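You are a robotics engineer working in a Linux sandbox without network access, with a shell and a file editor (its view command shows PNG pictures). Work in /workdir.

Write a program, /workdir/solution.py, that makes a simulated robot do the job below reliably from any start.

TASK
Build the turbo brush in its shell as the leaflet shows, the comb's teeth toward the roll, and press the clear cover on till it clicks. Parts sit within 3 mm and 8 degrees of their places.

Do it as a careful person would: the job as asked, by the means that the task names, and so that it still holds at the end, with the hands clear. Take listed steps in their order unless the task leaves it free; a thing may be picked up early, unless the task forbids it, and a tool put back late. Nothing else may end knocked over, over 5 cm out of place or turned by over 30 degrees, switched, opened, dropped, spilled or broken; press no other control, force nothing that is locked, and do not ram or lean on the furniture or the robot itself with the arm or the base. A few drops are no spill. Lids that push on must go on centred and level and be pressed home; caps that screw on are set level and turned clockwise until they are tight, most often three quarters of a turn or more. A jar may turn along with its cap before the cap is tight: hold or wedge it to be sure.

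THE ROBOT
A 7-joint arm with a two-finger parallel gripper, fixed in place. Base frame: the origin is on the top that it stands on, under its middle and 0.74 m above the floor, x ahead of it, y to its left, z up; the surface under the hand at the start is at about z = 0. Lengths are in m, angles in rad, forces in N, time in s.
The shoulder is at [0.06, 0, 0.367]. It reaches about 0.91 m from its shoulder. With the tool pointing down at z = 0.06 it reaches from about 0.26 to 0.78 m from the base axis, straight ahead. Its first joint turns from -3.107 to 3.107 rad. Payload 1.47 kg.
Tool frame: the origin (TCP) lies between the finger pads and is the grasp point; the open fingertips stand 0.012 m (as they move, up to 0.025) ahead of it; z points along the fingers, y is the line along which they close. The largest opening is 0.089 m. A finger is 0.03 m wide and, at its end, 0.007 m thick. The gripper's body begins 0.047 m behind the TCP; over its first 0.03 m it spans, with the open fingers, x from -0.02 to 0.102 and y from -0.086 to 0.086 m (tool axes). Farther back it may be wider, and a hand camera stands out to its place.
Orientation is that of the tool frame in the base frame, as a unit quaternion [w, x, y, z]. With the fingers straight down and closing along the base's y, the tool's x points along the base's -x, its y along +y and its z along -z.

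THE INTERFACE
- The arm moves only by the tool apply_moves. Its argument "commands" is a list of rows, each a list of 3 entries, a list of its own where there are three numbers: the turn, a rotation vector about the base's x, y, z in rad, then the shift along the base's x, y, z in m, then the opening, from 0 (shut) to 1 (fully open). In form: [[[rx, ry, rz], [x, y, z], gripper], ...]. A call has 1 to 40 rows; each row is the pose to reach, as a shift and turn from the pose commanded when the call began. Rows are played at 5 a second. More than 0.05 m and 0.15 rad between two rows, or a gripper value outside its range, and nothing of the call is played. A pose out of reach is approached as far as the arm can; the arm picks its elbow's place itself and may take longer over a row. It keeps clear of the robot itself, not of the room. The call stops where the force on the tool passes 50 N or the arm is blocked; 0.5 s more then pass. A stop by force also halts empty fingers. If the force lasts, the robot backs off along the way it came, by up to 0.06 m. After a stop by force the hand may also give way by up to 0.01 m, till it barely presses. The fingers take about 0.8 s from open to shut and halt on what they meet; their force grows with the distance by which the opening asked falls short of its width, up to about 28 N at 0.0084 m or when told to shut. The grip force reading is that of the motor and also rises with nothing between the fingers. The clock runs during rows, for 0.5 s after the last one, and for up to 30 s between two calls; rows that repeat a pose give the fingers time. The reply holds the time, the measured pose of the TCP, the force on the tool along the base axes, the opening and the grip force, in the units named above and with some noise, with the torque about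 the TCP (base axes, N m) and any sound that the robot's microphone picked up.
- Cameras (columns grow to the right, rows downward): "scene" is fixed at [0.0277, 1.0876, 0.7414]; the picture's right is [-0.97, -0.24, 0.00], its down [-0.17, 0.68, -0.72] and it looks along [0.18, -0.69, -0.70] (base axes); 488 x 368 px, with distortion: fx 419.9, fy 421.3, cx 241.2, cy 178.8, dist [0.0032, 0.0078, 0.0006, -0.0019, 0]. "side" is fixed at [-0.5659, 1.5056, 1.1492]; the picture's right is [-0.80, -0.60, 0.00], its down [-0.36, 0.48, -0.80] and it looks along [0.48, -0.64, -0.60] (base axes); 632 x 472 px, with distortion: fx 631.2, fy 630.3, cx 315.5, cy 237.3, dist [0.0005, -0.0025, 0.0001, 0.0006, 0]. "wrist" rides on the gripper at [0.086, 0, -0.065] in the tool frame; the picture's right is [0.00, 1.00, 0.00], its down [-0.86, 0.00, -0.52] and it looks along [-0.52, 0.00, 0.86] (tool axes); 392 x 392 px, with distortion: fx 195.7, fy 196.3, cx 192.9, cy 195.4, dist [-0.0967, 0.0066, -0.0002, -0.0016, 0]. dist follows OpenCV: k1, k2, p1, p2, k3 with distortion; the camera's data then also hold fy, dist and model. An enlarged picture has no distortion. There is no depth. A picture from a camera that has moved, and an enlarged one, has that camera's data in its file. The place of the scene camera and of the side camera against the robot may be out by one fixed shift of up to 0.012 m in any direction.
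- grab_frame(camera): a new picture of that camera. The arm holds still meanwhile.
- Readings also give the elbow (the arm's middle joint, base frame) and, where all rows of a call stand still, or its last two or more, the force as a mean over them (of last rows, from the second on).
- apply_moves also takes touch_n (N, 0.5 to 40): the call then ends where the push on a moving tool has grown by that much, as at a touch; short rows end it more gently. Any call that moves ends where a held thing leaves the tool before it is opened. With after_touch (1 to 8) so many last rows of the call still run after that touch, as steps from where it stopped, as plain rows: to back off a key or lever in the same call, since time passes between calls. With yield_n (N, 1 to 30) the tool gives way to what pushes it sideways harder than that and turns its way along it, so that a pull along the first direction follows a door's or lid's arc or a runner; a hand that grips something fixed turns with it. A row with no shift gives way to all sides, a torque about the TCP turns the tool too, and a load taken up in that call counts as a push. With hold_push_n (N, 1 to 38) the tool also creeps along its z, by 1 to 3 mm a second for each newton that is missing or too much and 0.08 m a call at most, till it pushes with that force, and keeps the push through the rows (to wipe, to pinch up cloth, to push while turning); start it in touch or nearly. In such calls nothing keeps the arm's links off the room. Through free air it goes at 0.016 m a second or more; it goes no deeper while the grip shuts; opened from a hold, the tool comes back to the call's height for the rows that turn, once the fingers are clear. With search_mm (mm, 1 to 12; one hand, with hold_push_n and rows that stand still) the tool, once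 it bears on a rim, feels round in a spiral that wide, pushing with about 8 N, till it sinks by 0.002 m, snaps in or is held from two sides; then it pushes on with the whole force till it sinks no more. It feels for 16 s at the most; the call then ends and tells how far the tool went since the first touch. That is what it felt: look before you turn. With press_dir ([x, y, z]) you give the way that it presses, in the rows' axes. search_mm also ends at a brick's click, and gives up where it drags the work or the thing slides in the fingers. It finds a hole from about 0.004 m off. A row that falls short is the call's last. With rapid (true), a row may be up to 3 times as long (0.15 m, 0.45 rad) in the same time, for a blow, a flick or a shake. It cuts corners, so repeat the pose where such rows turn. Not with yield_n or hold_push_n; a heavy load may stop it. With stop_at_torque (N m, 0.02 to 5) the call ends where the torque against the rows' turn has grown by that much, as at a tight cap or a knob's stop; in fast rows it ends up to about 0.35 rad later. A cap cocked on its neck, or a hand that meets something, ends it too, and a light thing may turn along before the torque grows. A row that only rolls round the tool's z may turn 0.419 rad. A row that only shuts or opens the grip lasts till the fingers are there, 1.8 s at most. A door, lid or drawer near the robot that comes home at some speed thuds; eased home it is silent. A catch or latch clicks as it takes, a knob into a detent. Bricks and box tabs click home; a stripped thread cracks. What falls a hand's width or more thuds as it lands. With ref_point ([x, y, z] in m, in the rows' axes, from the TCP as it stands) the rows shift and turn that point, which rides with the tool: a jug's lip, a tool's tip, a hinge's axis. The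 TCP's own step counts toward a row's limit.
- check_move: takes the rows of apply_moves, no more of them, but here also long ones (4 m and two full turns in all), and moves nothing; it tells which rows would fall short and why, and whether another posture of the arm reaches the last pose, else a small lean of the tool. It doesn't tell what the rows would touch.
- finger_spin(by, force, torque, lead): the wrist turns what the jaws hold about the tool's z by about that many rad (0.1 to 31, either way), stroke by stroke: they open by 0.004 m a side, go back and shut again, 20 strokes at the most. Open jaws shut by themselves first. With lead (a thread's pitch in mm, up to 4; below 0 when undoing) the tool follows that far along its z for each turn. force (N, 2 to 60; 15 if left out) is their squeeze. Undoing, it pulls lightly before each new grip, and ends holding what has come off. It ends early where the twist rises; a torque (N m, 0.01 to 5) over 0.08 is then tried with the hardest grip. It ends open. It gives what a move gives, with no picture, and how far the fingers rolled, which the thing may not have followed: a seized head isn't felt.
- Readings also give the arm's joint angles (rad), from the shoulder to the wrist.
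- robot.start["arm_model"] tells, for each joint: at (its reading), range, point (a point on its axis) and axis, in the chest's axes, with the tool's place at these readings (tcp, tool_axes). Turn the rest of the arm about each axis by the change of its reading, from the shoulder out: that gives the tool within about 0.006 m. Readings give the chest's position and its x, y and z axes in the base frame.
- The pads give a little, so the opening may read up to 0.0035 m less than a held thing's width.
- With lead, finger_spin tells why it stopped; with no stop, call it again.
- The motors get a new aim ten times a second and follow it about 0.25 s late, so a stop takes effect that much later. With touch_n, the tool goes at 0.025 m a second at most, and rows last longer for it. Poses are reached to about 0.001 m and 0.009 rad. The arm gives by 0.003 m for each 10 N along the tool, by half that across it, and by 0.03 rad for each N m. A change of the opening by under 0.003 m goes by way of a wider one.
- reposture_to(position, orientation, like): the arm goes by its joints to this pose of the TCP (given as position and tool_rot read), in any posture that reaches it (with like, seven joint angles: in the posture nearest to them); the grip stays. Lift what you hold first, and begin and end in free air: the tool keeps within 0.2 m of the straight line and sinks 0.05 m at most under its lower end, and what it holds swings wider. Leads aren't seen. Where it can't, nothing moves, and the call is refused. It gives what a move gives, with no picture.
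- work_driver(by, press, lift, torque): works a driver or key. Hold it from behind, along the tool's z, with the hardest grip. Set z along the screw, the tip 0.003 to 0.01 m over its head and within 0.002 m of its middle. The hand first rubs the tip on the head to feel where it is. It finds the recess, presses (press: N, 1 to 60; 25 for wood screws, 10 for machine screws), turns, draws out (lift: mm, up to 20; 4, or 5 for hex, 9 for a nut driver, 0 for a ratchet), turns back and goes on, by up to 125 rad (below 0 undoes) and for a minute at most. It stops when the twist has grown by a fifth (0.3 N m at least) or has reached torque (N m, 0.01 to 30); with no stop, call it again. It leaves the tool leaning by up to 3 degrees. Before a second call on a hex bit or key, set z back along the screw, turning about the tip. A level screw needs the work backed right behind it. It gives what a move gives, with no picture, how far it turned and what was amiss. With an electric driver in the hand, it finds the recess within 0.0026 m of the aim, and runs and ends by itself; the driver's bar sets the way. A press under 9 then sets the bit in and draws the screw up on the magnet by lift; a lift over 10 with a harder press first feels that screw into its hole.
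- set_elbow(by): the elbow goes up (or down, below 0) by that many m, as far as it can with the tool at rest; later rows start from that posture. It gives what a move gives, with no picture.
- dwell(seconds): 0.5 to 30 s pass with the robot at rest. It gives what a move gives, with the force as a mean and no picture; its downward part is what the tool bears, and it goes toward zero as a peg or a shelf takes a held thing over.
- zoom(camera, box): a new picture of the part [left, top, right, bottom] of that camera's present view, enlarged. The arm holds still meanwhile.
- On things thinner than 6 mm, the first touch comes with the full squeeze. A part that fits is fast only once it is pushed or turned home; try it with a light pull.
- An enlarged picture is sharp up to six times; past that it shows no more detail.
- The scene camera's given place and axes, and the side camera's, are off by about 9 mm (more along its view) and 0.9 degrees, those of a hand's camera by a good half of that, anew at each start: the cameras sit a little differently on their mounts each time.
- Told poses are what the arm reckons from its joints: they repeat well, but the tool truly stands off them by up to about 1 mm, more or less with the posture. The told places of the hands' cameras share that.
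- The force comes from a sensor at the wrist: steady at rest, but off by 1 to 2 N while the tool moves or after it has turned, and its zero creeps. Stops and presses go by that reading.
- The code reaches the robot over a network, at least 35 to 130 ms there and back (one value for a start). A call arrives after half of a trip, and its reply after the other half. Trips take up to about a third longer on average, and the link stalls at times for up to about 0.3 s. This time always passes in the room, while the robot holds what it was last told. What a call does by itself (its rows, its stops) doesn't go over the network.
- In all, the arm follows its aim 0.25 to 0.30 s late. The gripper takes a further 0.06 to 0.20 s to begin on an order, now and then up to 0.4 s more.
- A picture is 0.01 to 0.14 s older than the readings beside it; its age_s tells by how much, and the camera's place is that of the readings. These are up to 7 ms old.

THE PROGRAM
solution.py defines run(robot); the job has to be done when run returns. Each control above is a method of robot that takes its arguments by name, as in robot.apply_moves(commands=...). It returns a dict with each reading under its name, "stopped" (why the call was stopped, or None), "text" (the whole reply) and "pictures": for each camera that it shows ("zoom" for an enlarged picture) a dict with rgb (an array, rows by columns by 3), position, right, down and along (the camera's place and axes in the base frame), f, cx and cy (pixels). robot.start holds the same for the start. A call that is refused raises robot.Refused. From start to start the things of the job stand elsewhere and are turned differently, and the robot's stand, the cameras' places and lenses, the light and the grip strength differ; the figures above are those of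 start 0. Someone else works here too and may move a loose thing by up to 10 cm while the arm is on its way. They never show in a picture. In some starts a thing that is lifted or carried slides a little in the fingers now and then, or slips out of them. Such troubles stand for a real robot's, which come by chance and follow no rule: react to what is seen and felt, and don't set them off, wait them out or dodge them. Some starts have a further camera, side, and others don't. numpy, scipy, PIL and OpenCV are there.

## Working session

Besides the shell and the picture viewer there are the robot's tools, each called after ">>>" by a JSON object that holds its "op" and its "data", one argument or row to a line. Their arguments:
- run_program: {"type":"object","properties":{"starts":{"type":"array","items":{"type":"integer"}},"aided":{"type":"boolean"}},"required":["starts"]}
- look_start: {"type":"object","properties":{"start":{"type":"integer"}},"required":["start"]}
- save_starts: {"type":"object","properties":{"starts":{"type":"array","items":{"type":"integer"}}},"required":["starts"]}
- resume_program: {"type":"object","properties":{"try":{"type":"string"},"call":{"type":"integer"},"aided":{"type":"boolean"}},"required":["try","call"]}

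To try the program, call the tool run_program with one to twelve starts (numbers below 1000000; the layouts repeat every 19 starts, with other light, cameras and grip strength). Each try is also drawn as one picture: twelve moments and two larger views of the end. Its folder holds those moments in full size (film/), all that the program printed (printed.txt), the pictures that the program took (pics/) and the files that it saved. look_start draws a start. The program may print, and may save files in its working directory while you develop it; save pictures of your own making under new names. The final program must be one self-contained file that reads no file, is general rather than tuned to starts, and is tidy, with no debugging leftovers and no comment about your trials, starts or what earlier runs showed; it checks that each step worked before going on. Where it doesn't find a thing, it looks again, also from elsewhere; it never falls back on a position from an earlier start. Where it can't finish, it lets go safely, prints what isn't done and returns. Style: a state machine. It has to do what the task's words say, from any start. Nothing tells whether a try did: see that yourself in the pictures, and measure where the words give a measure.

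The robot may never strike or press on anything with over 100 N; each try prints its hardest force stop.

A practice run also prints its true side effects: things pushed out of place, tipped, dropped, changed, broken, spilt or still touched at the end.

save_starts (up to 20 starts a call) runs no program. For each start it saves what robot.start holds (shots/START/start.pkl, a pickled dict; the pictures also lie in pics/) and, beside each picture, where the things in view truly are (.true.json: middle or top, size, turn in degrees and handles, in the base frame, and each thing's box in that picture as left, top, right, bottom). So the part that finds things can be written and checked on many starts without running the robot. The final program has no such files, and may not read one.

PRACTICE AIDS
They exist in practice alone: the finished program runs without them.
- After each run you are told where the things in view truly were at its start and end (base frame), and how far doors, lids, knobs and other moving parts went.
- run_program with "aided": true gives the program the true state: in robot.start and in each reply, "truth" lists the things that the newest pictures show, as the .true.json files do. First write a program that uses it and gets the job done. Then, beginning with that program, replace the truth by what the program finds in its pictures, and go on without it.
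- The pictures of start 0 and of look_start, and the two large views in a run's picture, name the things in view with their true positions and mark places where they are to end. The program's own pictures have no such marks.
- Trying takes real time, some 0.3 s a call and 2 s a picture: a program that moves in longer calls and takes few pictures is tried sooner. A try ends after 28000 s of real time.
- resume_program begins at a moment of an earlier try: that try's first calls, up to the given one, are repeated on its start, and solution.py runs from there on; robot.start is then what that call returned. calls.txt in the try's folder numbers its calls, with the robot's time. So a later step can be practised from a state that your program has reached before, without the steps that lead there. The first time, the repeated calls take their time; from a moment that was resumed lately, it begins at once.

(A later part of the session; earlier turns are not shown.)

```bash
cd /workdir/dev; cat src/30_vision.py
```

```text
# ---------------------------------------------------------------------------------------------
# Fitting models to pictures
# ---------------------------------------------------------------------------------------------

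# How far off a pose may be: three shifts in mm and three turns in degrees.
ANYWHERE, ON_LEVEL, IN_HAND = (10, 10, 10, 15, 15, 15), (10, 10, 0.02, 0.02, 0.02, 10), (0.6, 0.3, 1.2, 0.5, 1.5, 0.5)
PADS = shift(z=19)
NEUTRAL = np.array([0.17, -0.1])
# log(red / green), log(blue / green) and log brightness against the table's, then their spreads:
# along the way from neutral to that tint, across it, and in brightness.
PALETTE = {'table': (0.0, 0.0, -0.1, 0.04, 0.025, 0.5), 'clear': (0.15, 0.04, -0.1, 0.03, 0.035, 0.35),
           'dark': (0.15, -0.06, -0.7, 0.035, 0.035, 0.4), 'grey': (0.155, -0.07, 0.22, 0.02, 0.02, 0.3),
           'white': (0.19, -0.135, 0.4, 0.025, 0.025, 0.45), 'wood': (0.37, -0.43, -0.05, 0.08, 0.035, 0.45),
           'brass': (0.36, -0.76, -0.35, 0.22, 0.08, 0.5), 'orange': (0.82, -0.85, -0.55, 0.25, 0.16, 0.5),
           'red': (1.05, -0.11, -0.8, 0.28, 0.07, 0.5), 'purple': (0.5, 0.5, -0.55, 0.22, 0.08, 0.5),
           'green': (-0.48, -0.76, -0.9, 0.28, 0.2, 0.55)}


class Optics:
    """What is known of the hand camera: how it sits off its told place, and the table's colour in it."""

    def __init__(self):
        self.error, self.table = np.eye(4), None


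class View:
    """An undistorted picture, the camera that took it, and the hand as it stood then."""

    def __init__(self, picture, optics, tool=None, hand=None):
        self.image = picture['rgb'].astype(np.float32)
        self.size = np.array(self.image.shape[1::-1])
        self.focal, self.middle = picture['f'], np.array([picture['cx'], picture['cy']])
        self.told = told_camera(picture)
        self.optics, self.tool, self.hands = optics, tool, [hand] * (hand is not None)

    @property
    def camera(self):
        return self.told @ self.optics.error

    def colours(self):
        """For each colour of the palette, how likely each pixel is to show it, from 0 to 255."""
        logs = np.log((cv2.GaussianBlur(self.image, (0, 0), 1.0) + 8) / (self.optics.table + 8).astype(np.float32))
        red, blue, light = logs[..., 0] - logs[..., 1], logs[..., 2] - logs[..., 1], logs.mean(2)
        odds = {}
        for name, (mean_red, mean_blue, mean_light, along, across, shade) in PALETTE.items():
            cos, sin = unit(np.array([mean_red, mean_blue]) - NEUTRAL).tolist()
            r, b = red - mean_red, blue - mean_blue
            misfit = ((cos * r + sin * b) / along) ** 2 + ((cos * b - sin * r) / across) ** 2 + ((light - mean_light) / shade) ** 2
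            odds[name] = (1 + misfit / 8) ** -5.5 / (along * across) ** 0.5
        total = sum(odds.values()) + 0.02
        return {name: (255 * odds[name] / total).astype(np.uint8) for name in odds}

    def open_pixels(self, bodies):
        """1 for the pixels that neither the hand nor one of the bodies covers, else 0."""
        mask = np.ones(self.image.shape[:2], np.uint8)
        for body in bodies + self.hands:
            model = body.model
            for solid, colour in [(model.corners, model.main_colour)] if model.spins else zip(model.solids, model.colours):
                pixels, depth = self.project(carry(body.pose_in(self), solid))
                if colour != 'clear' and depth.max() > 20:
                    cv2.fillConvexPoly(mask, cv2.convexHull(np.clip(pixels, -3e4, 3e4).astype(np.int32)), 0)
        return cv2.erode(mask, np.ones((5, 5), np.uint8))

    def project(self, points):
        local = carry(inverse(self.camera), points)
        depth = np.maximum(local[..., 2], 1.0)
        return local[..., :2] / depth[..., None] * self.focal + self.middle, depth

    def on_level(self, pixels, height):
        """Where the rays through the pixels meet a level plane."""
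        camera = self.camera
        rays = (np.asarray(pixels) - self.middle) / self.focal @ camera[:3, :2].T + camera[:3, 2]
        return camera[:3, 3] + rays * (height - camera[2, 3]) / np.minimum(rays[..., 2:], -1e-3)

    def sees(self, points, bodies, margin=3):
        """Which points lie in the picture with neither the hand nor one of the bodies in front."""
        pixels, _ = self.project(points)
        seen = np.all((pixels > margin) & (pixels < self.size - 1 - margin), axis=1)
        for body in bodies + self.hands:
            if seen.any():
                back = inverse(body.pose_in(self))
                seen[seen] = ~body.model.hides(carry(back, points[seen]), carry(back, self.camera[:3, 3]))
        return seen

    def edges_of(self, body, others):
        """The body's visible edge points, their pixels, the picture's normals there, and mm per pixel."""
        pose = body.pose_in(self)
        outline = body.model.outline(carry(inverse(pose), self.camera[:3, 3]))
        points, along = carry(pose, outline[:, 0]), outline[:, 1] @ pose[:3, :3].T
        seen = self.sees(points, [body] + others)
        points, along = points[seen], along[seen]
        pixels, depth = self.project(points)
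        tangent = unit(self.project(points + 0.1 * along)[0] - pixels)
        return points, pixels, tangent[:, ::-1] * [1, -1], depth / self.focal

    def edges_near(self, pixels, normals, span):
        """The four clearest edges on a line across each pixel: their offsets and clearness, 0 to 1."""
        steps = np.arange(-span, span + 1)
        line = pixels[:, None] + steps[:, None] * normals[:, None]
        sideways = 1.5 * normals[:, None, ::-1] * [1, -1]
        profile = sum(sample(self.image, line + k * sideways) for k in (-1, 0, 1)) / 3
        slope = np.linalg.norm(gaussian_filter1d(profile, 1.0, axis=1, order=1, mode='nearest'), axis=2)
        before, here, after = slope[:, :-2], slope[:, 1:-1], slope[:, 2:]
        contrast = np.where((here > before) & (here >= after), here / np.sqrt(profile[:, 1:-1].mean(2) + 20), 0)
        offsets = steps[1:-1] + (after - before) / np.maximum(4 * here - 2 * (before + after), 1e-6)
        best = np.argsort(-contrast, axis=1)[:, :4]
        contrast = np.take_along_axis(contrast, best, 1)
        clearness = contrast ** 4 / (contrast ** 4 + 0.25 ** 4) * np.minimum(0.5 + contrast / 3, 1)
        return np.where(contrast > 0, np.take_along_axis(offsets, best, 1), 0), clearness


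def told_camera(picture):
    pose = shift(*1000 * np.array(picture['position']))
    axes = np.array([picture['right'], picture['down'], picture['along']]).T
    pose[:3, :3] = Rotation.from_matrix(axes).as_matrix()
    return pose


def stitch(pictures):
    """One picture out of overlapping enlargements that were taken from the same place."""
    spans = np.array([(np.array([(0, 0), np.subtract(p['rgb'].shape[1::-1], 1)]) - (p['cx'], p['cy'])) / p['f'] for p in pictures])
    low, high = spans[:, 0].min(0), spans[:, 1].max(0)
    low = np.where(spans[:, 0] < low + 0.35, spans[:, 0], -np.inf).max(0)
    high = np.where(spans[:, 1] > high - 0.35, spans[:, 1], np.inf).min(0)
    focal = 0.9 * max(picture['f'] for picture in pictures)
    rgb = np.zeros((*((high - low) * focal).astype(int)[::-1], 3), np.uint8)
    for picture, span in sorted(zip(pictures, spans), key=lambda pair: pair[0]['f']):
        scale = np.c_[np.eye(2) * focal / picture['f'], (span[0] - low) * focal]
        cv2.warpAffine(picture['rgb'], scale, rgb.shape[1::-1], rgb, cv2.INTER_CUBIC, cv2.BORDER_TRANSPARENT)
    return {**pictures[0], 'rgb': rgb, 'f': focal, 'cx': -low[0] * focal, 'cy': -low[1] * focal}


def table_colour(views):
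    """The colour of the table, which is the bluest large area in the pictures."""
    colours = np.vstack([cv2.resize(view.image, None, fx=0.1, fy=0.1, interpolation=cv2.INTER_AREA).reshape(-1, 3) for view in views])
    colours = colours[colours.min(1) > 30]
    tints = np.log((colours[:, [0, 2]] + 8) / (colours[:, [1]] + 8))
    chosen = np.argsort(tints[:, 1] - tints[:, 0])[int(0.85 * len(tints)):]
    for _ in range(4):
        chosen = np.linalg.norm(tints - np.median(tints[chosen], axis=0), axis=1) < 0.06
    return np.exp(np.insert(np.median(tints[chosen], axis=0), 1, 0)) * (np.median(colours[chosen, 1]) + 8) - 8


def sample(image, pixels, border=cv2.BORDER_REPLICATE):
    return cv2.remap(image, pixels.astype(np.float32), None, cv2.INTER_LINEAR, borderMode=border)


def edge_terms(view, body, others, reach):
    """For each visible edge point: how it moves across its edge with the body's pose and with the
    camera's, the picture's edges within reach (all in mm), their clearness and the blur."""
    points, pixels, normals, scale = view.edges_of(body, others)
    if len(points) < 4:
        return None
    offsets, clearness = view.edges_near(pixels, normals, int(np.clip(reach / np.median(scale), 2, 50)) + 2)
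    camera = view.camera
    local = carry(inverse(camera), points)
    across = np.c_[normals, -(normals * local[:, :2]).sum(1) / local[:, 2]]
    to_body = inverse(body.pose_in(view)) @ camera
    by_body = across @ to_body[:3, :3].T
    rates = np.c_[by_body, np.cross(carry(to_body, local), by_body), -across, -np.cross(local, across)]
    return rates, offsets * scale[:, None], clearness, np.hypot(0.2, 0.6 * scale)


def firmness(doubt, body=None):
    """The weight that holds a pose where it is. A doubt is about the body's own axes, or those of the pads that hold it."""
    weights = np.diag(np.r_[doubt[:3], np.radians(doubt[3:])] ** -2.0)
    if body and body.held:
        pose = inverse(PADS) @ body.pose
        axes = pose[:3, :3]
        rates = np.block([[axes, np.cross(pose[:3, 3], axes.T).T], [0 * axes, axes]])
        weights = rates.T @ weights @ rates
    weights[3, 3] += 1e8 * bool(body and body.model.spins)
    return weights


def refine(bodies, views, others, reach, doubt, camera_doubt=None):
    """Moves the bodies till their edges lie on those of the pictures. With camera_doubt the camera's error is fitted too."""
    count = 6 * len(bodies)
    stiffness = block_diag(*[firmness(doubt, body) for body in bodies], firmness(camera_doubt or (1e-6,) * 6))
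    total = np.zeros(count + 6)
    for width in np.geomspace(reach, 0.5, int(np.log2(reach / 0.5) * 1.3) + 2):
        rows = []
        for view, (index, body) in itertools.product(views, enumerate(bodies)):
            terms = edge_terms(view, body, [other for other in [*bodies, *others] if other is not body], width * 1.5)
            if terms:
                rates = np.zeros((len(terms[0]), count + 6))
                rates[:, 6 * index:6 * index + 6], rates[:, count:] = terms[0][:, :6], terms[0][:, 6:]
                rows.append((rates, *terms[1:], np.full(len(rates), body.model.step / 8)))
        if not rows:
            return
        rates, offsets, clearness, blur, share = (np.concatenate(column) for column in zip(*rows))
        step = np.zeros(count + 6)
        for spread in np.geomspace(width / 1.5, width / 4, 6):
            sigma = np.hypot(spread, blur)
            match = clearness * np.exp(-0.5 * ((offsets - (rates @ step)[:, None]) / sigma[:, None]) ** 2)
            match *= (share / sigma ** 2 / (match.sum(1) + 0.25))[:, None]
            step = np.linalg.solve((rates.T * match.sum(1)) @ rates + stiffness, rates.T @ (match * offsets).sum(1) - stiffness @ total)
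        total += step
        for index, body in enumerate(bodies):
            body.pose = body.pose @ twist(step[6 * index:6 * index + 6])
        if camera_doubt:
            views[0].optics.error = views[0].optics.error @ twist(step[count:])


def drift_of(landmark, view, others):
    """The small move that takes a body from where it is known to be to where this picture shows it."""
    seen = Body(landmark.model, landmark.pose)
    refine([seen], [view], [other for other in others if other is not landmark], 2.0, (0.7, 0.7, 0.4, 0.1, 0.1, 0.2))
    return seen.pose @ inverse(landmark.pose)


def edge_hits(body, views, others):
    """For each visible edge point of the body, how well the pictures bear it out, from 0 to 1."""
    hits = [np.empty(0)]
    for view in views:
        terms = edge_terms(view, body, [other for other in others if other is not body], 1.0)
        if terms:
            _, offsets, clearness, blur = terms
            hits.append((clearness * np.exp(-0.5 * (offsets / (1.5 * blur[:, None])) ** 2)).max(1))
    return np.concatenate(hits)


def edge_support(body, views, others=()):
    """The share of the body's visible edges that the pictures bear out."""
    hits = edge_hits(body, views, others)
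    return float(hits.sum() / (len(hits) + body.model.sharp.sum() // 25 + 5) / body.model.contrast)


def colour_support(body, views, others=()):
    """The share of the body's visible faces of its main colour that the pictures show in that colour."""
    model, hits, weights = body.model, [0.0], [5.0]
    skin = thinned(model.skin[model.skin_colour == model.main_colour], 400)
    for view in views:
        pose = body.pose_in(view)
        points = carry(pose, skin[:, 0])
        facing = (unit(view.camera[:3, 3] - points) * (skin[:, 1] @ pose[:3, :3].T)).sum(1)
        seen = (facing > 0.2) & view.sees(points, [body] + [other for other in others if other is not body])
        if seen.any():
            hits += list(sample(view.colours[model.main_colour], view.project(points[None, seen])[0])[0] / 255)
            weights += list(facing[seen])
    return float(np.average(hits, weights=weights))


def likeness(body, views, others=()):
    return edge_support(body, views, others) * min(1.0, colour_support(body, views, others) / 0.6)


def evidence(body, views, others):
    """A measure to choose between poses of one thing: unlike likeness, it grows with each edge that a pose explains."""
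    return (edge_hits(body, views, others) - 0.35 * body.model.contrast).sum() * colour_support(body, views, others)


def colour_peaks(model, beliefs, middle, radius, heights):
    """Points where several views agree on a patch of the model's main colour, the best first."""
    size = 0.8 * np.ptp(model.skin[model.skin_colour == model.main_colour, 0], axis=0).max()
    cell = max(2.0, size / 12)
    steps = np.arange(-radius, radius, cell)
    grid = np.stack(np.meshgrid(heights, middle[1] + steps, middle[0] + steps, indexing='ij')[::-1], -1)
    total, count = np.zeros(grid.shape[:3], np.float32), np.full(grid.shape[:3], 0.3, np.float32)
    for view, belief in beliefs:
        for level, points in enumerate(grid):
            shown = sample(belief[model.main_colour], view.project(points)[0], cv2.BORDER_CONSTANT)
            total[level] += (shown + 0.5) * (shown != 0)
            count[level] += shown != 0
    near, far = (np.array([cv2.GaussianBlur(level, (0, 0), blur * size / cell) for level in total / count]) for blur in (0.3, 0.9))
    strength, level = (near - far).max(0), (near - far).argmax(0)
    rows, columns = np.nonzero((strength == cv2.dilate(strength, np.ones((13, 13)))) & (strength > max(0.04, 0.25 * strength.max())))
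    order = np.argsort(-strength[rows, columns])
    return grid[level[rows, columns], rows, columns][order]


def colour_fit(model, poses, beliefs, steps, level):
    """Shifts and turns each pose till the model covers most of its own colours; gives the best first."""
    chosen = thinned(np.flatnonzero(np.isin(model.skin_colour, list(PALETTE)) & (model.skin[:, 1, 2] > (-0.5 if level else -2))), 260)
    skin, colours = model.skin[chosen].astype(np.float32), model.skin_colour[chosen]
    lowest = -(model.corners @ poses[:, 2, :3].T).min(0)
    for step in steps:
        points, normals = (skin[:, k] @ poses[:, :3, :3].transpose(0, 2, 1) for k in (0, 1))
        ways = np.stack([*np.eye(3)[:, None, None] + 0 * points, np.cross((0, 0, 1 / model.radius), points)], 1)
        points = points + poses[:, None, :3, 3]
        trials = points[:, None] + step * np.concatenate([ways, -ways, 0 * ways[:, :1]], 1)
        scores = np.zeros((len(poses), 9))
        for view, belief in beliefs:
            facing = np.maximum((unit(view.camera[:3, 3] - points) * normals).sum(2), 0)
            pixels = view.project(trials)[0].reshape(-1, len(skin), 2)
            for colour in set(colours):
                shown = sample(belief[colour], pixels[:, colours == colour], cv2.BORDER_CONSTANT)
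                scores += (shown.reshape(*scores.shape, -1) * facing[:, None, colours == colour]).sum(2)
        ahead, back, here = scores[:, :4], scores[:, 4:8], scores[:, 8:]
        moves = step * np.clip((ahead - back) / np.maximum(4 * here - 2 * (ahead + back), 1e-3), -1, 1) * (1, 1, not level, 1)
        poses[:, :3, 3] += moves[:, :3]
        poses[:, :3, :3] = Rotation.from_rotvec(moves[:, 3:] * (0, 0, 1 / model.radius)).as_matrix() @ poses[:, :3, :3]
        poses[:, 2, 3] = np.maximum(poses[:, 2, 3], lowest)
    return poses[np.argsort(-scores.max(1))]


def settle(body, views, others, doubt=ANYWHERE, reach=4.0):
    """Refines the body's pose. Teeth, ribs and bristles fit in several places, so it tries those too."""
    others = [other for other in others if other is not body]
    refine([body], views, others, reach, doubt)
    pivot = shift(*body.model.centre)
    jolts = [(shift(side * step), 1.5) for step in (1.7, 3.4, 5) for side in (1, -1)]
    jolts += [(pivot @ turn(axis, side * 7) @ inverse(pivot), 3.0) for axis in 'xyz' for side in (1, -1)
              if doubt[3 + 'xyz'.index(axis)] > 1 and not (axis == 'x' and body.model.spins)]
    best, untried = evidence(body, views, others), list(jolts)
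    while untried:
        jolt, reach = untried.pop(0)
        trial = Body(body.model, body.pose @ jolt)
        refine([trial], views, others, reach, doubt)
        score = evidence(trial, views, others)
        if score > best + 0.03 * abs(best) + 0.5:
            body.pose, best, untried = trial.pose, score, list(jolts)
    return body


def settle_any_way_round(body, views, others, doubt=ANYWHERE):
    """The body settled, or the same turned end for end or upside down if the pictures speak for that."""
    model = body.model
    pivot = shift(*(0, 0, 15) if model is COMB else model.patch)
    flip = pivot @ turn('y' if model is BLOCK else 'z', 180) @ inverse(pivot)
    best = evidence(settle(body, views, others, doubt), views, others)
    for _ in range(3):
        twin = settle(Body(model, body.pose @ flip), views, others, doubt)
        score = evidence(twin, views, others)
        if score < best + 0.03 * abs(best):
            break
        body, best = twin, score
    return body


def search(model, rests, views, middle, radius, known, hiding, level=False):
    """The likeliest body of that model near middle, and its likeness.

    rests are the ways in which it may lie, known the other bodies, and hiding those of them whose
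    pixels tell nothing of it. A level body stands flat on the table."""
    beliefs = []
    for view in views:
        mask = view.open_pixels(hiding).astype(np.float32)
        beliefs.append((view, {colour: (view.colours[colour] / np.float32(255) - 0.5) * mask
                               for colour in set(model.colours) & set(PALETTE)}))
    stride, doubt, found = min(model.radius / 3, 16), ON_LEVEL if level else ANYWHERE, []

    def weigh(pose):
        body = Body(model, pose)
        refine([body], views, known, max(5.0, model.radius / 10), np.minimum(doubt, (10, 10, 10, *0.5 + 15 * np.abs(pose[2, :3]))))
        return body, likeness(body, views, known) * (body.corners[:, 2].min() > -12)

    for peak in colour_peaks(model, beliefs, middle, radius, [model.patch[2]] if level else [6, 18, 30, 42])[:5]:
        poses = np.array([turn('z', yaw) @ rest for rest in rests for yaw in range(0, 360, 20)])
        poses[:, :3, 3] = peak - poses[:, :3, :3] @ model.patch
        seeing, distinct = [pair for pair in beliefs if pair[0].sees(peak[None], [], -60)[0]], []
        for pose in colour_fit(model, poses, seeing, [stride] * (6 if level else 3) + [stride / 2] * 2, level):
            if len(distinct) < 2 * len(rests) and all(model.apart(pose, other)[1] > 25 or abs(pose[2, 0] - other[2, 0]) > 0.1
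                                                      for other in distinct):
                distinct.append(pose)
        poses = colour_fit(model, np.array(distinct), seeing, np.geomspace(stride, 1, 8), level)
        if colour_support(Body(model, poses[0]), views, known) > 0.3:
            found += map(weigh, poses)
    if not found:
        return None, 0.0
    best = settle_any_way_round(max(found, key=lambda pair: pair[1])[0], views, known, doubt)
    return best, likeness(best, views, known)


def locate(expected, rests, views, others):
    """The body as close pictures show it, at or near the place where it is expected."""
    body = settle_any_way_round(expected, views, others)
    if views and likeness(body, views, others) < 0.6:
        found, _ = search(body.model, rests, views, body.middle, 50, others, [])
        body = max(filter(None, (body, found)), key=lambda option: evidence(option, views, others))
    return body
```

```bash
cd /workdir/dev; cat src/40_arm.py src/50_plan.py
```

```text
# ---------------------------------------------------------------------------------------------
# The arm
# ---------------------------------------------------------------------------------------------

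FULL_GAP = 89.0
POINTING_DOWN = turn('y', 180)


class Setback(Exception):
    """A step did not go as planned."""


class NoWay(Setback):
    """The arm cannot get to a pose."""


class Arm:
    """Kinematics, moves and pictures."""

    def __init__(self, robot):
        self.robot = robot
        model, chest = robot.start['arm_model'], np.array(robot.start['chest position'])
        self.rest, self.axes = np.array(model['at']), unit(np.array(model['axis']))
        self.low, self.high = np.array(model['range']).T
        self.pivots = 1000 * (np.array(model['point']) + chest)
        self.rest_tool = shift(*1000 * (np.array(model['tcp']) + chest))
        self.rest_tool[:3, :3] = Rotation.from_matrix(np.array(model['tool_axes']).T).as_matrix()
        self.reading = robot.dwell(seconds=1.0)
        self.lens = robot.grab_frame(camera='wrist')['pictures']['wrist']
        self.mount = inverse(self.tool) @ told_camera(self.lens)
        self.optics = Optics()
        self.aim, self.opening, self.heard, self.barred = self.tool, FULL_GAP, '', []

    @property
    def tool(self):
        w, x, y, z = self.reading['tool_rot']
        pose = shift(*1000 * np.array(self.reading['position']))
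        pose[:3, :3] = Rotation.from_quat([x, y, z, w]).as_matrix()
        return pose

    @property
    def joints(self):
        return np.array(self.reading['joint angles'])

    @property
    def gap(self):
        return 1000 * self.reading['finger_gap']

    def forward(self, joints):
        """The tool's pose, and a point and the direction of each joint's axis."""
        turns = Rotation.from_rotvec(self.axes * (joints - self.rest)[:, None]).as_matrix()
        links = np.tile(np.eye(4), (7, 1, 1))
        links[:, :3, :3], links[:, :3, 3] = turns, self.pivots - np.einsum('nij,nj->ni', turns, self.pivots)
        links = np.array(list(itertools.accumulate(links, np.matmul)))
        pivots = np.einsum('nij,nj->ni', links[:, :3, :3], self.pivots) + links[:, :3, 3]
        return links[-1] @ self.rest_tool, pivots, np.einsum('nij,nj->ni', links[:, :3, :3], self.axes)

    def forearm(self, joints):
        """Points along the middle of the forearm."""
        return np.linspace(*self.forward(joints)[1][[3, 5]], 6)

    def slack(self, joints):
        """How far the joints are from their limits and from a straight wrist, in rad."""
        return min((joints - self.low).min(), (self.high - joints).min(), abs(joints[5]) + 0.15)

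    def solve(self, pose, seed=None, has_room=lambda forearm: True):
        """Joint angles that reach the pose, near the seed or else with room for the forearm; or None."""
        wrist = carry(pose, (0, 0, -270)) - self.pivots[1]
        if np.linalg.norm(wrist) > 721 or any(np.abs((pose - other) * (60, 60, 60, 1)).max() < 8 for other in self.barred):
            return None
        if seed is not None:
            return self._converge(pose, seed, seed[2])
        bearing = np.arctan2(wrist[1], wrist[0])
        side, found = np.copysign(1, (turn('z', -np.degrees(bearing)) @ pose)[1, 2]), []
        for shoulder, roll, pitch in (0.3, 0, 0.9), (0.3, 1.3, 0.9), (1.0, -1.3, -1.0), (0.3, 2.6, 0.9):
            guess = np.array([bearing, shoulder, 0, 2.0, side * roll, pitch, 0])
            spin = self.forward(guess)[0][:3, :3].T @ pose[:3, :3]
            guess[6] = np.arctan2(spin[1, 0] - spin[0, 1], spin[0, 0] + spin[1, 1])
            joints = self._converge(pose, guess, 0.0, wrap=True)
            if joints is not None and abs(joints[2]) < 0.5 and joints[1] < 1.7 and has_room(self.forearm(joints)):
                found.append(joints)
                if abs(joints[6]) < 2.8 or abs(joints[4]) < 0.8:
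                    break
        return max(found, key=self.slack, default=None)

    def _converge(self, pose, joints, swivel, wrap=False):
        joints, last = joints.copy(), np.inf
        for count in range(40):
            tool, pivots, axes = self.forward(joints)
            miss = np.r_[pose[:3, 3] - tool[:3, 3], 300 * Rotation.from_matrix(pose[:3, :3] @ tool[:3, :3].T).as_rotvec()]
            size = np.linalg.norm(miss)
            if size < 0.5:
                return joints
            if count > 6 and size > 0.97 * last:
                return None
            last = size
            rates = np.vstack([np.cross(axes, tool[:3, 3] - pivots).T, 300 * axes.T, [0, 0, 6, 0, 0, 0, 0]])
            step = np.linalg.solve(rates.T @ rates + (2 + size) * np.eye(7), rates.T @ np.r_[miss, 6 * (swivel - joints[2])])
            joints += step * min(1, 0.5 / np.abs(step).max())
            if wrap and count < 6:
                joints[6] = (joints[6] + np.pi) % (2 * np.pi) - np.pi
            joints = np.clip(joints, self.low + 0.04, self.high - 0.04)
        return None

    def _note(self, reading):
        self.reading = reading
        self.heard += ' '.join(line for line in reading['text'].splitlines() if line.startswith('heard'))

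    def swing(self, pose, joints=None):
        """A long move by the joints, through free air; tells whether the robot took it on."""
        x, y, z, w = Rotation.from_matrix(pose[:3, :3]).as_quat().tolist()
        posture = {} if joints is None else {'like': joints.tolist()}
        try:
            self._note(self.robot.reposture_to(position=(pose[:3, 3] / 1000).tolist(), orientation=[w, x, y, z], **posture))
        except self.robot.Refused:
            return False
        self.aim = pose
        if self.reading['stopped'] or np.linalg.norm(self.tool[:3, 3] - pose[:3, 3]) > 5:
            self.aim = self.tool
            raise Setback(f'the arm was stopped on its way ({self.reading["stopped"]})')
        return True

    def _row(self, pose, opening):
        spin = Rotation.from_matrix(pose[:3, :3] @ self.aim[:3, :3].T).as_rotvec()
        return [spin.tolist(), ((pose[:3, 3] - self.aim[:3, 3]) / 1000).tolist(), opening / FULL_GAP]

    def reaches(self, pose):
        """Asks the robot whether it can take the pose, and bars it from all plans if not."""
        refused = 'no clear posture' in self.robot.check_move(commands=[self._row(pose, self.opening)])['text']
        self.barred += [pose] * refused
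        return not refused

    def _rows(self, poses, pace):
        """Rows that lead along straight lines through the poses, at pace mm a row."""
        rows, last = [], self.aim
        for pose in poses:
            step = untwist(inverse(last) @ pose)
            count = int(np.ceil(max(np.linalg.norm(step[:3]) / pace, np.linalg.norm(step[3:]) / min(0.12, pace / 60), 1e-3)))
            rows += [self._row(last @ twist(part * step), self.opening) for part in np.arange(1, count + 1) / count]
            last = pose
        return rows

    def move(self, *poses, pace=20.0, **guards):
        """Moves along straight lines; tells whether something stopped the move."""
        rows = self._rows(poses, pace)
        while len(rows) > 39:
            pace *= 1.3
            rows = self._rows(poses, pace)
        self._note(self.robot.apply_moves(commands=rows + rows[-1:], **guards))
        stopped = bool(self.reading['stopped'])
        self.aim = poses[-1].copy()
        if stopped or guards.get('hold_push_n') or np.linalg.norm(self.tool[:3, 3] - self.aim[:3, 3]) > 4:
            self.aim[:3, 3] = self.tool[:3, 3]
        if np.linalg.norm(untwist(inverse(self.aim) @ self.tool)[3:]) > 0.02:
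            self.aim = self.tool
        return stopped

    def glide(self, pose, pace=10.0, force=5.0, short=3.0):
        """A straight move that should meet nothing, and may end only so many mm short."""
        self.move(pose, pace=pace, touch_n=force)
        if np.linalg.norm(self.tool[:3, 3] - pose[:3, 3]) > short:
            raise Setback(f'the hand fell short ({self.reading["stopped"] or "out of reach"})')

    def push(self, force, **search):
        """Presses straight down with that force."""
        self.move(*[self.aim] * 10, hold_push_n=force, press_dir=[0, 0, -1], **search)

    def set_gap(self, opening):
        self.opening = float(np.clip(opening, 0, FULL_GAP))
        self._note(self.robot.apply_moves(commands=[[[0, 0, 0], [0, 0, 0], self.opening / FULL_GAP]] * 2))

    def wait(self):
        self._note(self.robot.dwell(seconds=0.5))

    def pixels(self, points):
        """Where the hand camera's plain picture shows the points."""
        local = carry(inverse(self.tool @ self.mount @ self.optics.error), points)
        flat = np.clip(local[:, :2] / np.maximum(local[:, 2:], 1), -1.3, 1.3)
        square = (flat ** 2).sum(1, keepdims=True)
        flat = flat * (1 + self.lens['dist'][0] * square + self.lens['dist'][1] * square ** 2)
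        return flat * [self.lens['f'], self.lens['fy']] + [self.lens['cx'], self.lens['cy']]

    def _zoom(self, middle, side):
        size = self.lens['rgb'].shape[0]
        side = int(np.clip(side, size / 6, size))
        left, top = (int(corner) for corner in np.clip(np.array(middle) - side / 2, 0, size - side))
        return self.robot.zoom(camera='wrist', box=[left, top, left + side, top + side])['pictures']['zoom']

    def _view(self, picture):
        hand = Body(hand_model(round(self.gap)), np.eye(4), held=True)
        return View(picture, self.optics, told_camera(picture) @ inverse(self.mount), hand)

    def picture_of(self, points, margin=1.1):
        """An enlarged picture of the hand camera that just holds the points."""
        self.wait()
        pixels = np.clip(self.pixels(points), 0, self.lens['rgb'].shape[0])
        return self._view(self._zoom((pixels.min(0) + pixels.max(0)) / 2, margin * np.ptp(pixels, axis=0).max()))

    def panorama(self):
        """All that the hand camera sees beyond the fingers, in more detail than one picture holds."""
        self.wait()
        size = self.lens['rgb'].shape[0]
        return self._view(stitch([self._zoom((u * size, v * size), 0.358 * size) for v in (0.179, 0.472) for u in (0.179, 0.5, 0.821)]))


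# ---------------------------------------------------------------------------------------------
# The parts, and the ways to grip and move them
# ---------------------------------------------------------------------------------------------

CARRY_HEIGHT = 85.0
STEEPEST_LEAN = 64.0

Stance = collections.namedtuple('Stance', 'cost place tool opening empty loaded')
Stance.__doc__ = "How the hand stands at a part: both poses, the opening, and the ways in with an empty and a loaded hand."
Way = collections.namedtuple('Way', 'hover joints near')
Way.__doc__ = "The tool's pose and the joint angles at carrying height, and the pose from which the last stretch begins."
Move = collections.namedtuple('Move', 'cost grip pick site')


class Grip:
    """The tool's pose in a part's frame, the part's width there, and how poor a hold that is.

    For a shallow grip the fingers feel some mm further for the ground. One that is set on askew
    becomes another grip as the fingers shut. A rough one only serves to lift the part out of a
    tight place: it is not known how the part will sit in it."""

    def __init__(self, pose, width, cost=0.0, feel=0.0, becomes=None, rough=False):
        self.pose, self.width, self.cost, self.feel, self.shut, self.rough = pose, width, cost, feel, becomes or self, rough

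    def fits(self, gap):
        return (1.5 if self.rough else 0.88 * self.shut.width - 1.5) < gap < self.width + 1.5


def grips(frame, width, depths, leans=range(-50, 51, 10), cost=0.0, asides=(0, 6, -6, 11, -11, 13.5, -13.5), feel=0.0):
    """Grips that come down the frame's z and close along its y. The fingertips go one of the depths past its origin, best the first."""
    return [Grip(frame @ turn('y', 180 + lean) @ turn('z', flip) @ shift(aside, 0, depth - finger_reach(width)), width,
                 cost + (aside / 13) ** 2 + 1.5 * abs(1 - depth / depths[0]), feel)
            for lean, flip, aside, depth in itertools.product(leans, (0, 180), asides, depths)]


def askew(grip, angle, depth):
    """The grip turned about the edge of a plate that reaches depth between the fingers."""
    edge = shift(z=finger_reach(grip.width) - depth)
    width = grip.width / np.cos(np.radians(angle)) + depth * np.tan(np.radians(abs(angle)))
    tool = grip.pose @ edge @ turn('x', angle) @ shift(0, np.sign(angle) * (width - grip.width) / 2) @ inverse(edge)
    return Grip(tool, width, grip.cost + 1 + (angle / 20) ** 2, becomes=grip)


def comb_grips():
    """By its top edge, straight or askew; or, if it lies flat, across its height."""
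    found = [grip for x in (0, -18, 18, -32, 32) for grip in grips(shift(x, 0, 26.7), 3, (4, 5, 2.5), cost=abs(x) / 25)]
    for x in (0, -18, 18):
        straight = grips(shift(x, 0, 26.7), 3, (4, 2.5), range(-20, 21, 10), abs(x) / 25, [0])
        found += [askew(grip, side * angle, 6) for grip in straight for side in (1, -1) for angle in (10, 20, 28, 36)]
    for x, face, tilt in itertools.product((0, -15, 15, -28, 28), (90, -90), (0, 15, -15)):
        frame = shift(x, 0, 15) @ turn('x', face + tilt) @ shift(z=1.5 - 15 * np.sin(np.radians(abs(tilt))))
        for leans, asides in ([0], [0]), ((15, -15, 30, -30), (13.5, -13.5)):
            found += grips(frame, 30.2, (4, 2.3, 1.2), leans, 2 + abs(x) / 25 + abs(tilt) / 30, asides, feel=2.0)
    return found


def rough_grips(body):
    """Grips from any side on which the pads meet the body about squarely."""
    found, cloud = [], carry(body.pose, thinned(body.model.cloud, 600))
    leans = [np.eye(4)] + [turn('z', side) @ turn('y', lean) @ turn('z', -side) for lean in (20, 40) for side in range(0, 360, 45)]
    for lean, yaw in itertools.product(leans, range(0, 360, 15)):
        axes = lean @ turn('z', yaw) @ POINTING_DOWN
        points = cloud @ axes[:3, :3]
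        for aside, depth in itertools.product((0, -0.5, 0.5, -0.9, 0.9), (2.2, 4, 7, 12, 19, 27)):
            x = points[:, 0].mean() + aside * (np.ptp(points[:, 0]) / 2 + 5)
            slab = points[np.abs(points[:, 0] - x) < 15.5]
            tip = slab[:, 2].min(initial=np.inf) + depth
            between, well_in = slab[slab[:, 2] < tip], slab[(slab[:, 2] < tip - 1.2) & (np.abs(slab[:, 0] - x) < 11.5)]
            if len(well_in) < 8 or not np.ptp(between[:, 1]) - 0.7 < np.ptp(well_in[:, 1]) < 70:
                continue
            low, high = between[:, 1].min(), between[:, 1].max()
            across = between[between[:, 1] > high - 1].mean(0) - between[between[:, 1] < low + 1].mean(0)
            skew = np.hypot(across[0], across[2]) / max(across[1], 1)
            if skew < 0.6:
                tool = axes @ shift(x, (low + high) / 2, tip - finger_reach(high - low))
                found.append(Grip(inverse(body.pose) @ tool, high - low, 4 * skew + 2 * aside ** 2 + 12 / depth, 1.5, rough=True))
    return found


def presses(body):
    """Ways to hold the shut fingertips just over the body's top."""
    top = inverse(body.pose) @ shift(*body.middle[:2], body.corners[:, 2].max())
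    return [grip for yaw in range(0, 180, 30) for grip in grips(top @ turn('z', yaw), 0, [-2.5], range(-40, 41, 20))]


def on_table(model, pose):
    """The pose, moved so that the model touches the table with its middle over the origin."""
    x, y, _ = carry(pose, model.centre)
    return shift(-x, -y, -carry(pose, model.corners)[:, 2].min()) @ pose


def rested(body):
    """The body as it was seen; but one that lies on the table touches it exactly, a block with a whole face."""
    pose, axis = body.pose, np.abs(body.pose[2, :3]).argmax()
    if body.corners[:, 2].min() > 2:
        return body
    if body.model is BLOCK and abs(pose[2, axis]) > 0.996:
        pose = twist(np.r_[0, 0, 0, np.cross(pose[2, axis] * pose[:3, axis], (0, 0, 1))]) @ pose
    return Body(body.model, shift(*body.middle[:2]) @ on_table(body.model, pose))


class Part:
    """A part of the brush and, once it has been seen, its body.

    seat is its pose in the shell's frame; it is let go as much as release above it. rests are the
    ways in which it may lie about; the first few, as many as steady, will do to put it down."""

    def __init__(self, name, model, seat, rests, steady, holds, release=0.0):
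        self.name, self.model, self.seat, self.rests, self.release = name, model, seat, rests, release
        self.stable = [on_table(model, rest) for rest in rests[:steady]]
        self.grips = holds
        self.body, self.seated = None, False


def make_parts():
    """The parts in the leaflet's order."""
    def tilts(*angles):
        return [turn('y', angle) for angle in angles]

    across, around, flat, round_ = turn('z', 90), range(-180, 180, 15), (5, 7, 4, 2.5), (7, 10, 5, 4, 2.5)
    block = [grip for closing, width, cost in ((across, 8, 0.0), (np.eye(4), 16, 0.3)) for height in (21.5, 17, 10, 4)
             for grip in grips(shift(z=height) @ closing, width, flat, around, cost)]
    block_rests = tilts(0, 90) + [turn('x', 90), turn('x', 180)]
    return [
        Part('first bearing block', BLOCK, shift(-67.3, -46, 13), block_rests, 3, block),
        Part('second bearing block', BLOCK, shift(67.3, -46, 13), block_rests, 3, block),
        Part('comb', COMB, shift(0, -69, 13), [turn('x', angle) for angle in (0, 90, -75, 45, -35)], 1, comb_grips()),
        Part('brush roll', ROLL, shift(0, -46, 28), tilts(0), 1,
             [grip for x in (0, -25, 30) for grip in grips(shift(x), 32, round_, cost=abs(x) / 25)], release=7.5),
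        Part('gear', GEAR, shift(-56.25, -16, 35.7), tilts(0, 30, 56, 90), 1,
             grips(shift(z=14) @ across, 8, flat, [0]) + grips(np.eye(4), 37.6, round_, cost=1.0)),
        Part('turbine', TURBINE, shift(-16.35, 11, 35.7), tilts(0, -17, 60, -60), 1, grips(shift(16.3), 42.9, round_)),
        Part('hose neck', NECK, shift(0, 72.6, 35.5) @ across, tilts(2.8, 90, -90), 1,
             grips(np.eye(4), 35, round_) + grips(shift(z=13) @ across, 66, flat, [0], cost=1.5)),
        Part('cover', COVER, shift(0, -14, 21), tilts(0), 1,
             grips(shift(0, -4, 52) @ across, 13.6, flat) + grips(shift(0, -3.4, 52), 41, flat, cost=1.0))]


def is_clear(points, bodies, margin):
    return all(body.distance(points).min() > margin for body in bodies)


def hand_points(tool, gap):
    hand = hand_model(round(gap))
    return carry(tool, np.vstack([hand.corners, thinned(hand.cloud, 300)]))


def lean_cost(cosines):
    """What it costs to lean the tool so far from straight down."""
    leans = np.degrees(np.arccos(np.clip(cosines, -1, 1)))
    return np.where(leans < STEEPEST_LEAN, (leans / 40) ** 2, np.inf)


class Site:
    """A pose of a part among the other things, where the hand may take it or leave it. landmark is the body that it rests in."""

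    def __init__(self, arm, part, pose, small, large, landmark=None):
        self.arm, self.part, self.pose, self.large, self.landmark = arm, part, pose, large, landmark
        middle = carry(pose, part.model.centre)
        self.beside = [body for body in small if body.distance(middle[None])[0] < part.model.radius + 30]
        cloud = np.vstack([carry(body.pose, body.model.cloud) for body in small])
        away = np.linalg.norm(cloud - middle, axis=1) - part.model.radius
        self.cloud = np.vstack([cloud[away < 30], cloud[(away >= 30) & (away < 200)][::7]])
        self.sparse, self.own = thinned(cloud, 2000), thinned(part.model.cloud, 1000)
        self.places = pose[None] if part.model is COMB else pose @ part.model.alike
        self.downs = -self.places[:, 2, :3]
        self.stances, self.out_of_reach = {}, set()

    def least_costs(self, holds):
        return lean_cost((np.array([grip.pose[:3, 2] for grip in holds]) @ self.downs.T).max(1))

    def clearance(self, tool, gap):
        """How near the hand comes to the table and the small things, up to 5 mm."""
        hand = hand_model(round(gap))
        corners = carry(tool, hand.corners)
        least = min([5.0, corners[:, 2].min()] + [body.distance(corners[hand.corners[:, 2] > 0]).min() for body in self.beside])
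        if least < -3:
            return least
        near = carry(inverse(tool), self.cloud[self.cloud @ tool[:3, 2] < tool[:3, 3] @ tool[:3, 2] + finger_reach(gap) + 5])
        back = np.maximum(-near[:, 2], 0)
        near = near[(np.abs(near[:, 1]) < gap / 2 + 20 + back) & (np.abs(near[:, 0]) < np.where(back < 40, 21, 110))]
        return hand.distance(near).min(initial=least)

    def stance(self, grip, margin=0.4):
        """The best stance for this grip that clears everything by the margin, or None."""
        if (grip, margin) not in self.stances:
            costs, best = lean_cost(self.downs @ grip.pose[:3, 2]), None
            for index in np.argsort(costs):
                bound = best.cost - 0.05 if best else np.inf
                if costs[index] < bound:
                    best = self._try(grip, self.places[index], costs[index], bound, margin) or best
            self.stances[grip, margin] = best
        return self.stances[grip, margin]

    def _try(self, grip, place, cost, bound, margin):
        tool = place @ grip.pose
        posture = (np.round(tool[:3, :3], 2) + 0).tobytes(), (np.round(tool[:3, 3] / 20) + 0).tobytes()
        if posture in self.out_of_reach:
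            return None
        shut = self.clearance(tool, grip.width)
        if shut < margin or margin > 0 and not self._spares_part(grip):
            return None
        rooms = {play: min(shut, self.clearance(tool, grip.width + 2 * play)) for play in (5.5, 3.5, 2)}
        play = max(rooms, key=lambda play: min(play, 1.5 * (rooms[play] - margin) + 0.6) + play / 100)
        opening = grip.width + 2 * play
        room = min(rooms[play], *(self.clearance(shift(z=up) @ tool, grip.width) for up in (6, 14)),
                   self.clearance(tool @ shift(z=-12), opening))
        cost += 0.5 * max(0, 3 - room) + 0.1 * (5.5 - play)
        if room < margin or cost >= bound or not is_clear(hand_points(tool, opening), self.large, 5 + 2 * margin):
            return None
        joints = self.arm.solve(tool, has_room=self._has_room)
        if joints is None:
            self.out_of_reach.add(posture)
            return None
        load = carry(inverse(grip.shut.pose), thinned(self.own, 150))
        empty = self._way(tool @ shift(z=-30), joints, opening, load[:0], margin)
        loaded = empty and self._way(shift(z=25) @ tool, joints, grip.width, load, margin)
        if not loaded:
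            return None
        postures = joints, empty.joints, loaded.joints
        cost += 2 * max(0, 0.35 - min(map(self.arm.slack, postures))) + 0.4 * max(0, np.ptp(postures, axis=0).max() - 0.7)
        cost += 0.15 * max(0, 25 - min(self.large[0].distance(hand_points(pose, opening)).min() for pose in (tool, loaded.hover)))
        return Stance(cost, place, tool, opening, empty, loaded) if cost < bound else None

    def _has_room(self, forearm):
        return forearm[:, 2].min() > 75 and is_clear(forearm, self.large, 45) and cdist(forearm, self.sparse).min() > 80

    def _spares_part(self, grip):
        """Whether the hand gets to this grip without running into the part itself."""
        hand = hand_model(round(grip.width + 2))
        return (hand.distance(carry(inverse(grip.pose), self.own)).min() > 0
                and self.part.model.distance(carry(grip.pose @ shift(z=1.5), hand.corners)).min() > 0)

    def _way(self, near, joints, gap, load, margin):
        """A free way from carrying height to a pose near the part: straight down, or else along the fingers."""
        points = np.vstack([hand_points(np.eye(4), gap), load])
        rise = max(CARRY_HEIGHT - carry(near, points)[:, 2].min(), 15)
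        for back in np.array([0, 0, 1.0]), near[:3, 2] / near[2, 2]:
            poses = [shift(*part * rise * back) @ near for part in (0, 0.2, 0.5, 1)]
            if all(is_clear(carry(pose, points), self.large, 5 + 2 * margin) and self.clearance(pose, gap) > margin
                   and (not len(load) or pose is poses[0] or is_clear(carry(pose, load), self.beside, margin)) for pose in poses):
                there = self.arm.solve(poses[-1], joints)
                if there is not None:
                    return Way(poses[-1], there, near)
        return None


def best_move(start, end, holds, bound=np.inf, shunned=()):
    """A cheap way under bound to take a part from one site to another in one of these grips, or None."""
    best, at_end = None, np.array([grip.cost for grip in holds]) + end.least_costs([grip.shut for grip in holds])
    least = at_end + start.least_costs(holds)
    for index in np.argsort(least):
        grip = holds[index]
        if least[index] >= bound:
            break
        pick = start.stance(grip)
        if pick and pick.cost + at_end[index] < bound and not any(
                np.abs(untwist(inverse(tool) @ pick.tool) / (12, 12, 2, 0.1, 0.1, 0.1)).max() < 1 for tool in shunned):
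            place = end.stance(grip.shut)
            if place and grip.cost + pick.cost + place.cost < bound:
                best = Move(grip.cost + pick.cost + place.cost, grip, pick, end)
                bound = 0.94 * best.cost - 0.1
    return best


def route(start, goal, stops, most_stops, bound=np.inf, shunned=()):
    """The first move of a cheap way to the goal, and what the whole way costs. At a stop the grip is changed."""
    move = best_move(start, goal, start.part.grips, bound, shunned)
    cost = move.cost if move else bound
    for stop in stops if most_stops and not (move and cost < 7) else ():
        first = stop is not start and best_move(start, stop, start.part.grips, 0.85 * cost - 1, shunned)
        if first:
            onward, rest = route(stop, goal, stops, most_stops - 1, 0.85 * cost - 1 - first.cost, shunned)
            if onward:
                move, cost = first, first.cost + 1 + rest
    return move, cost
```

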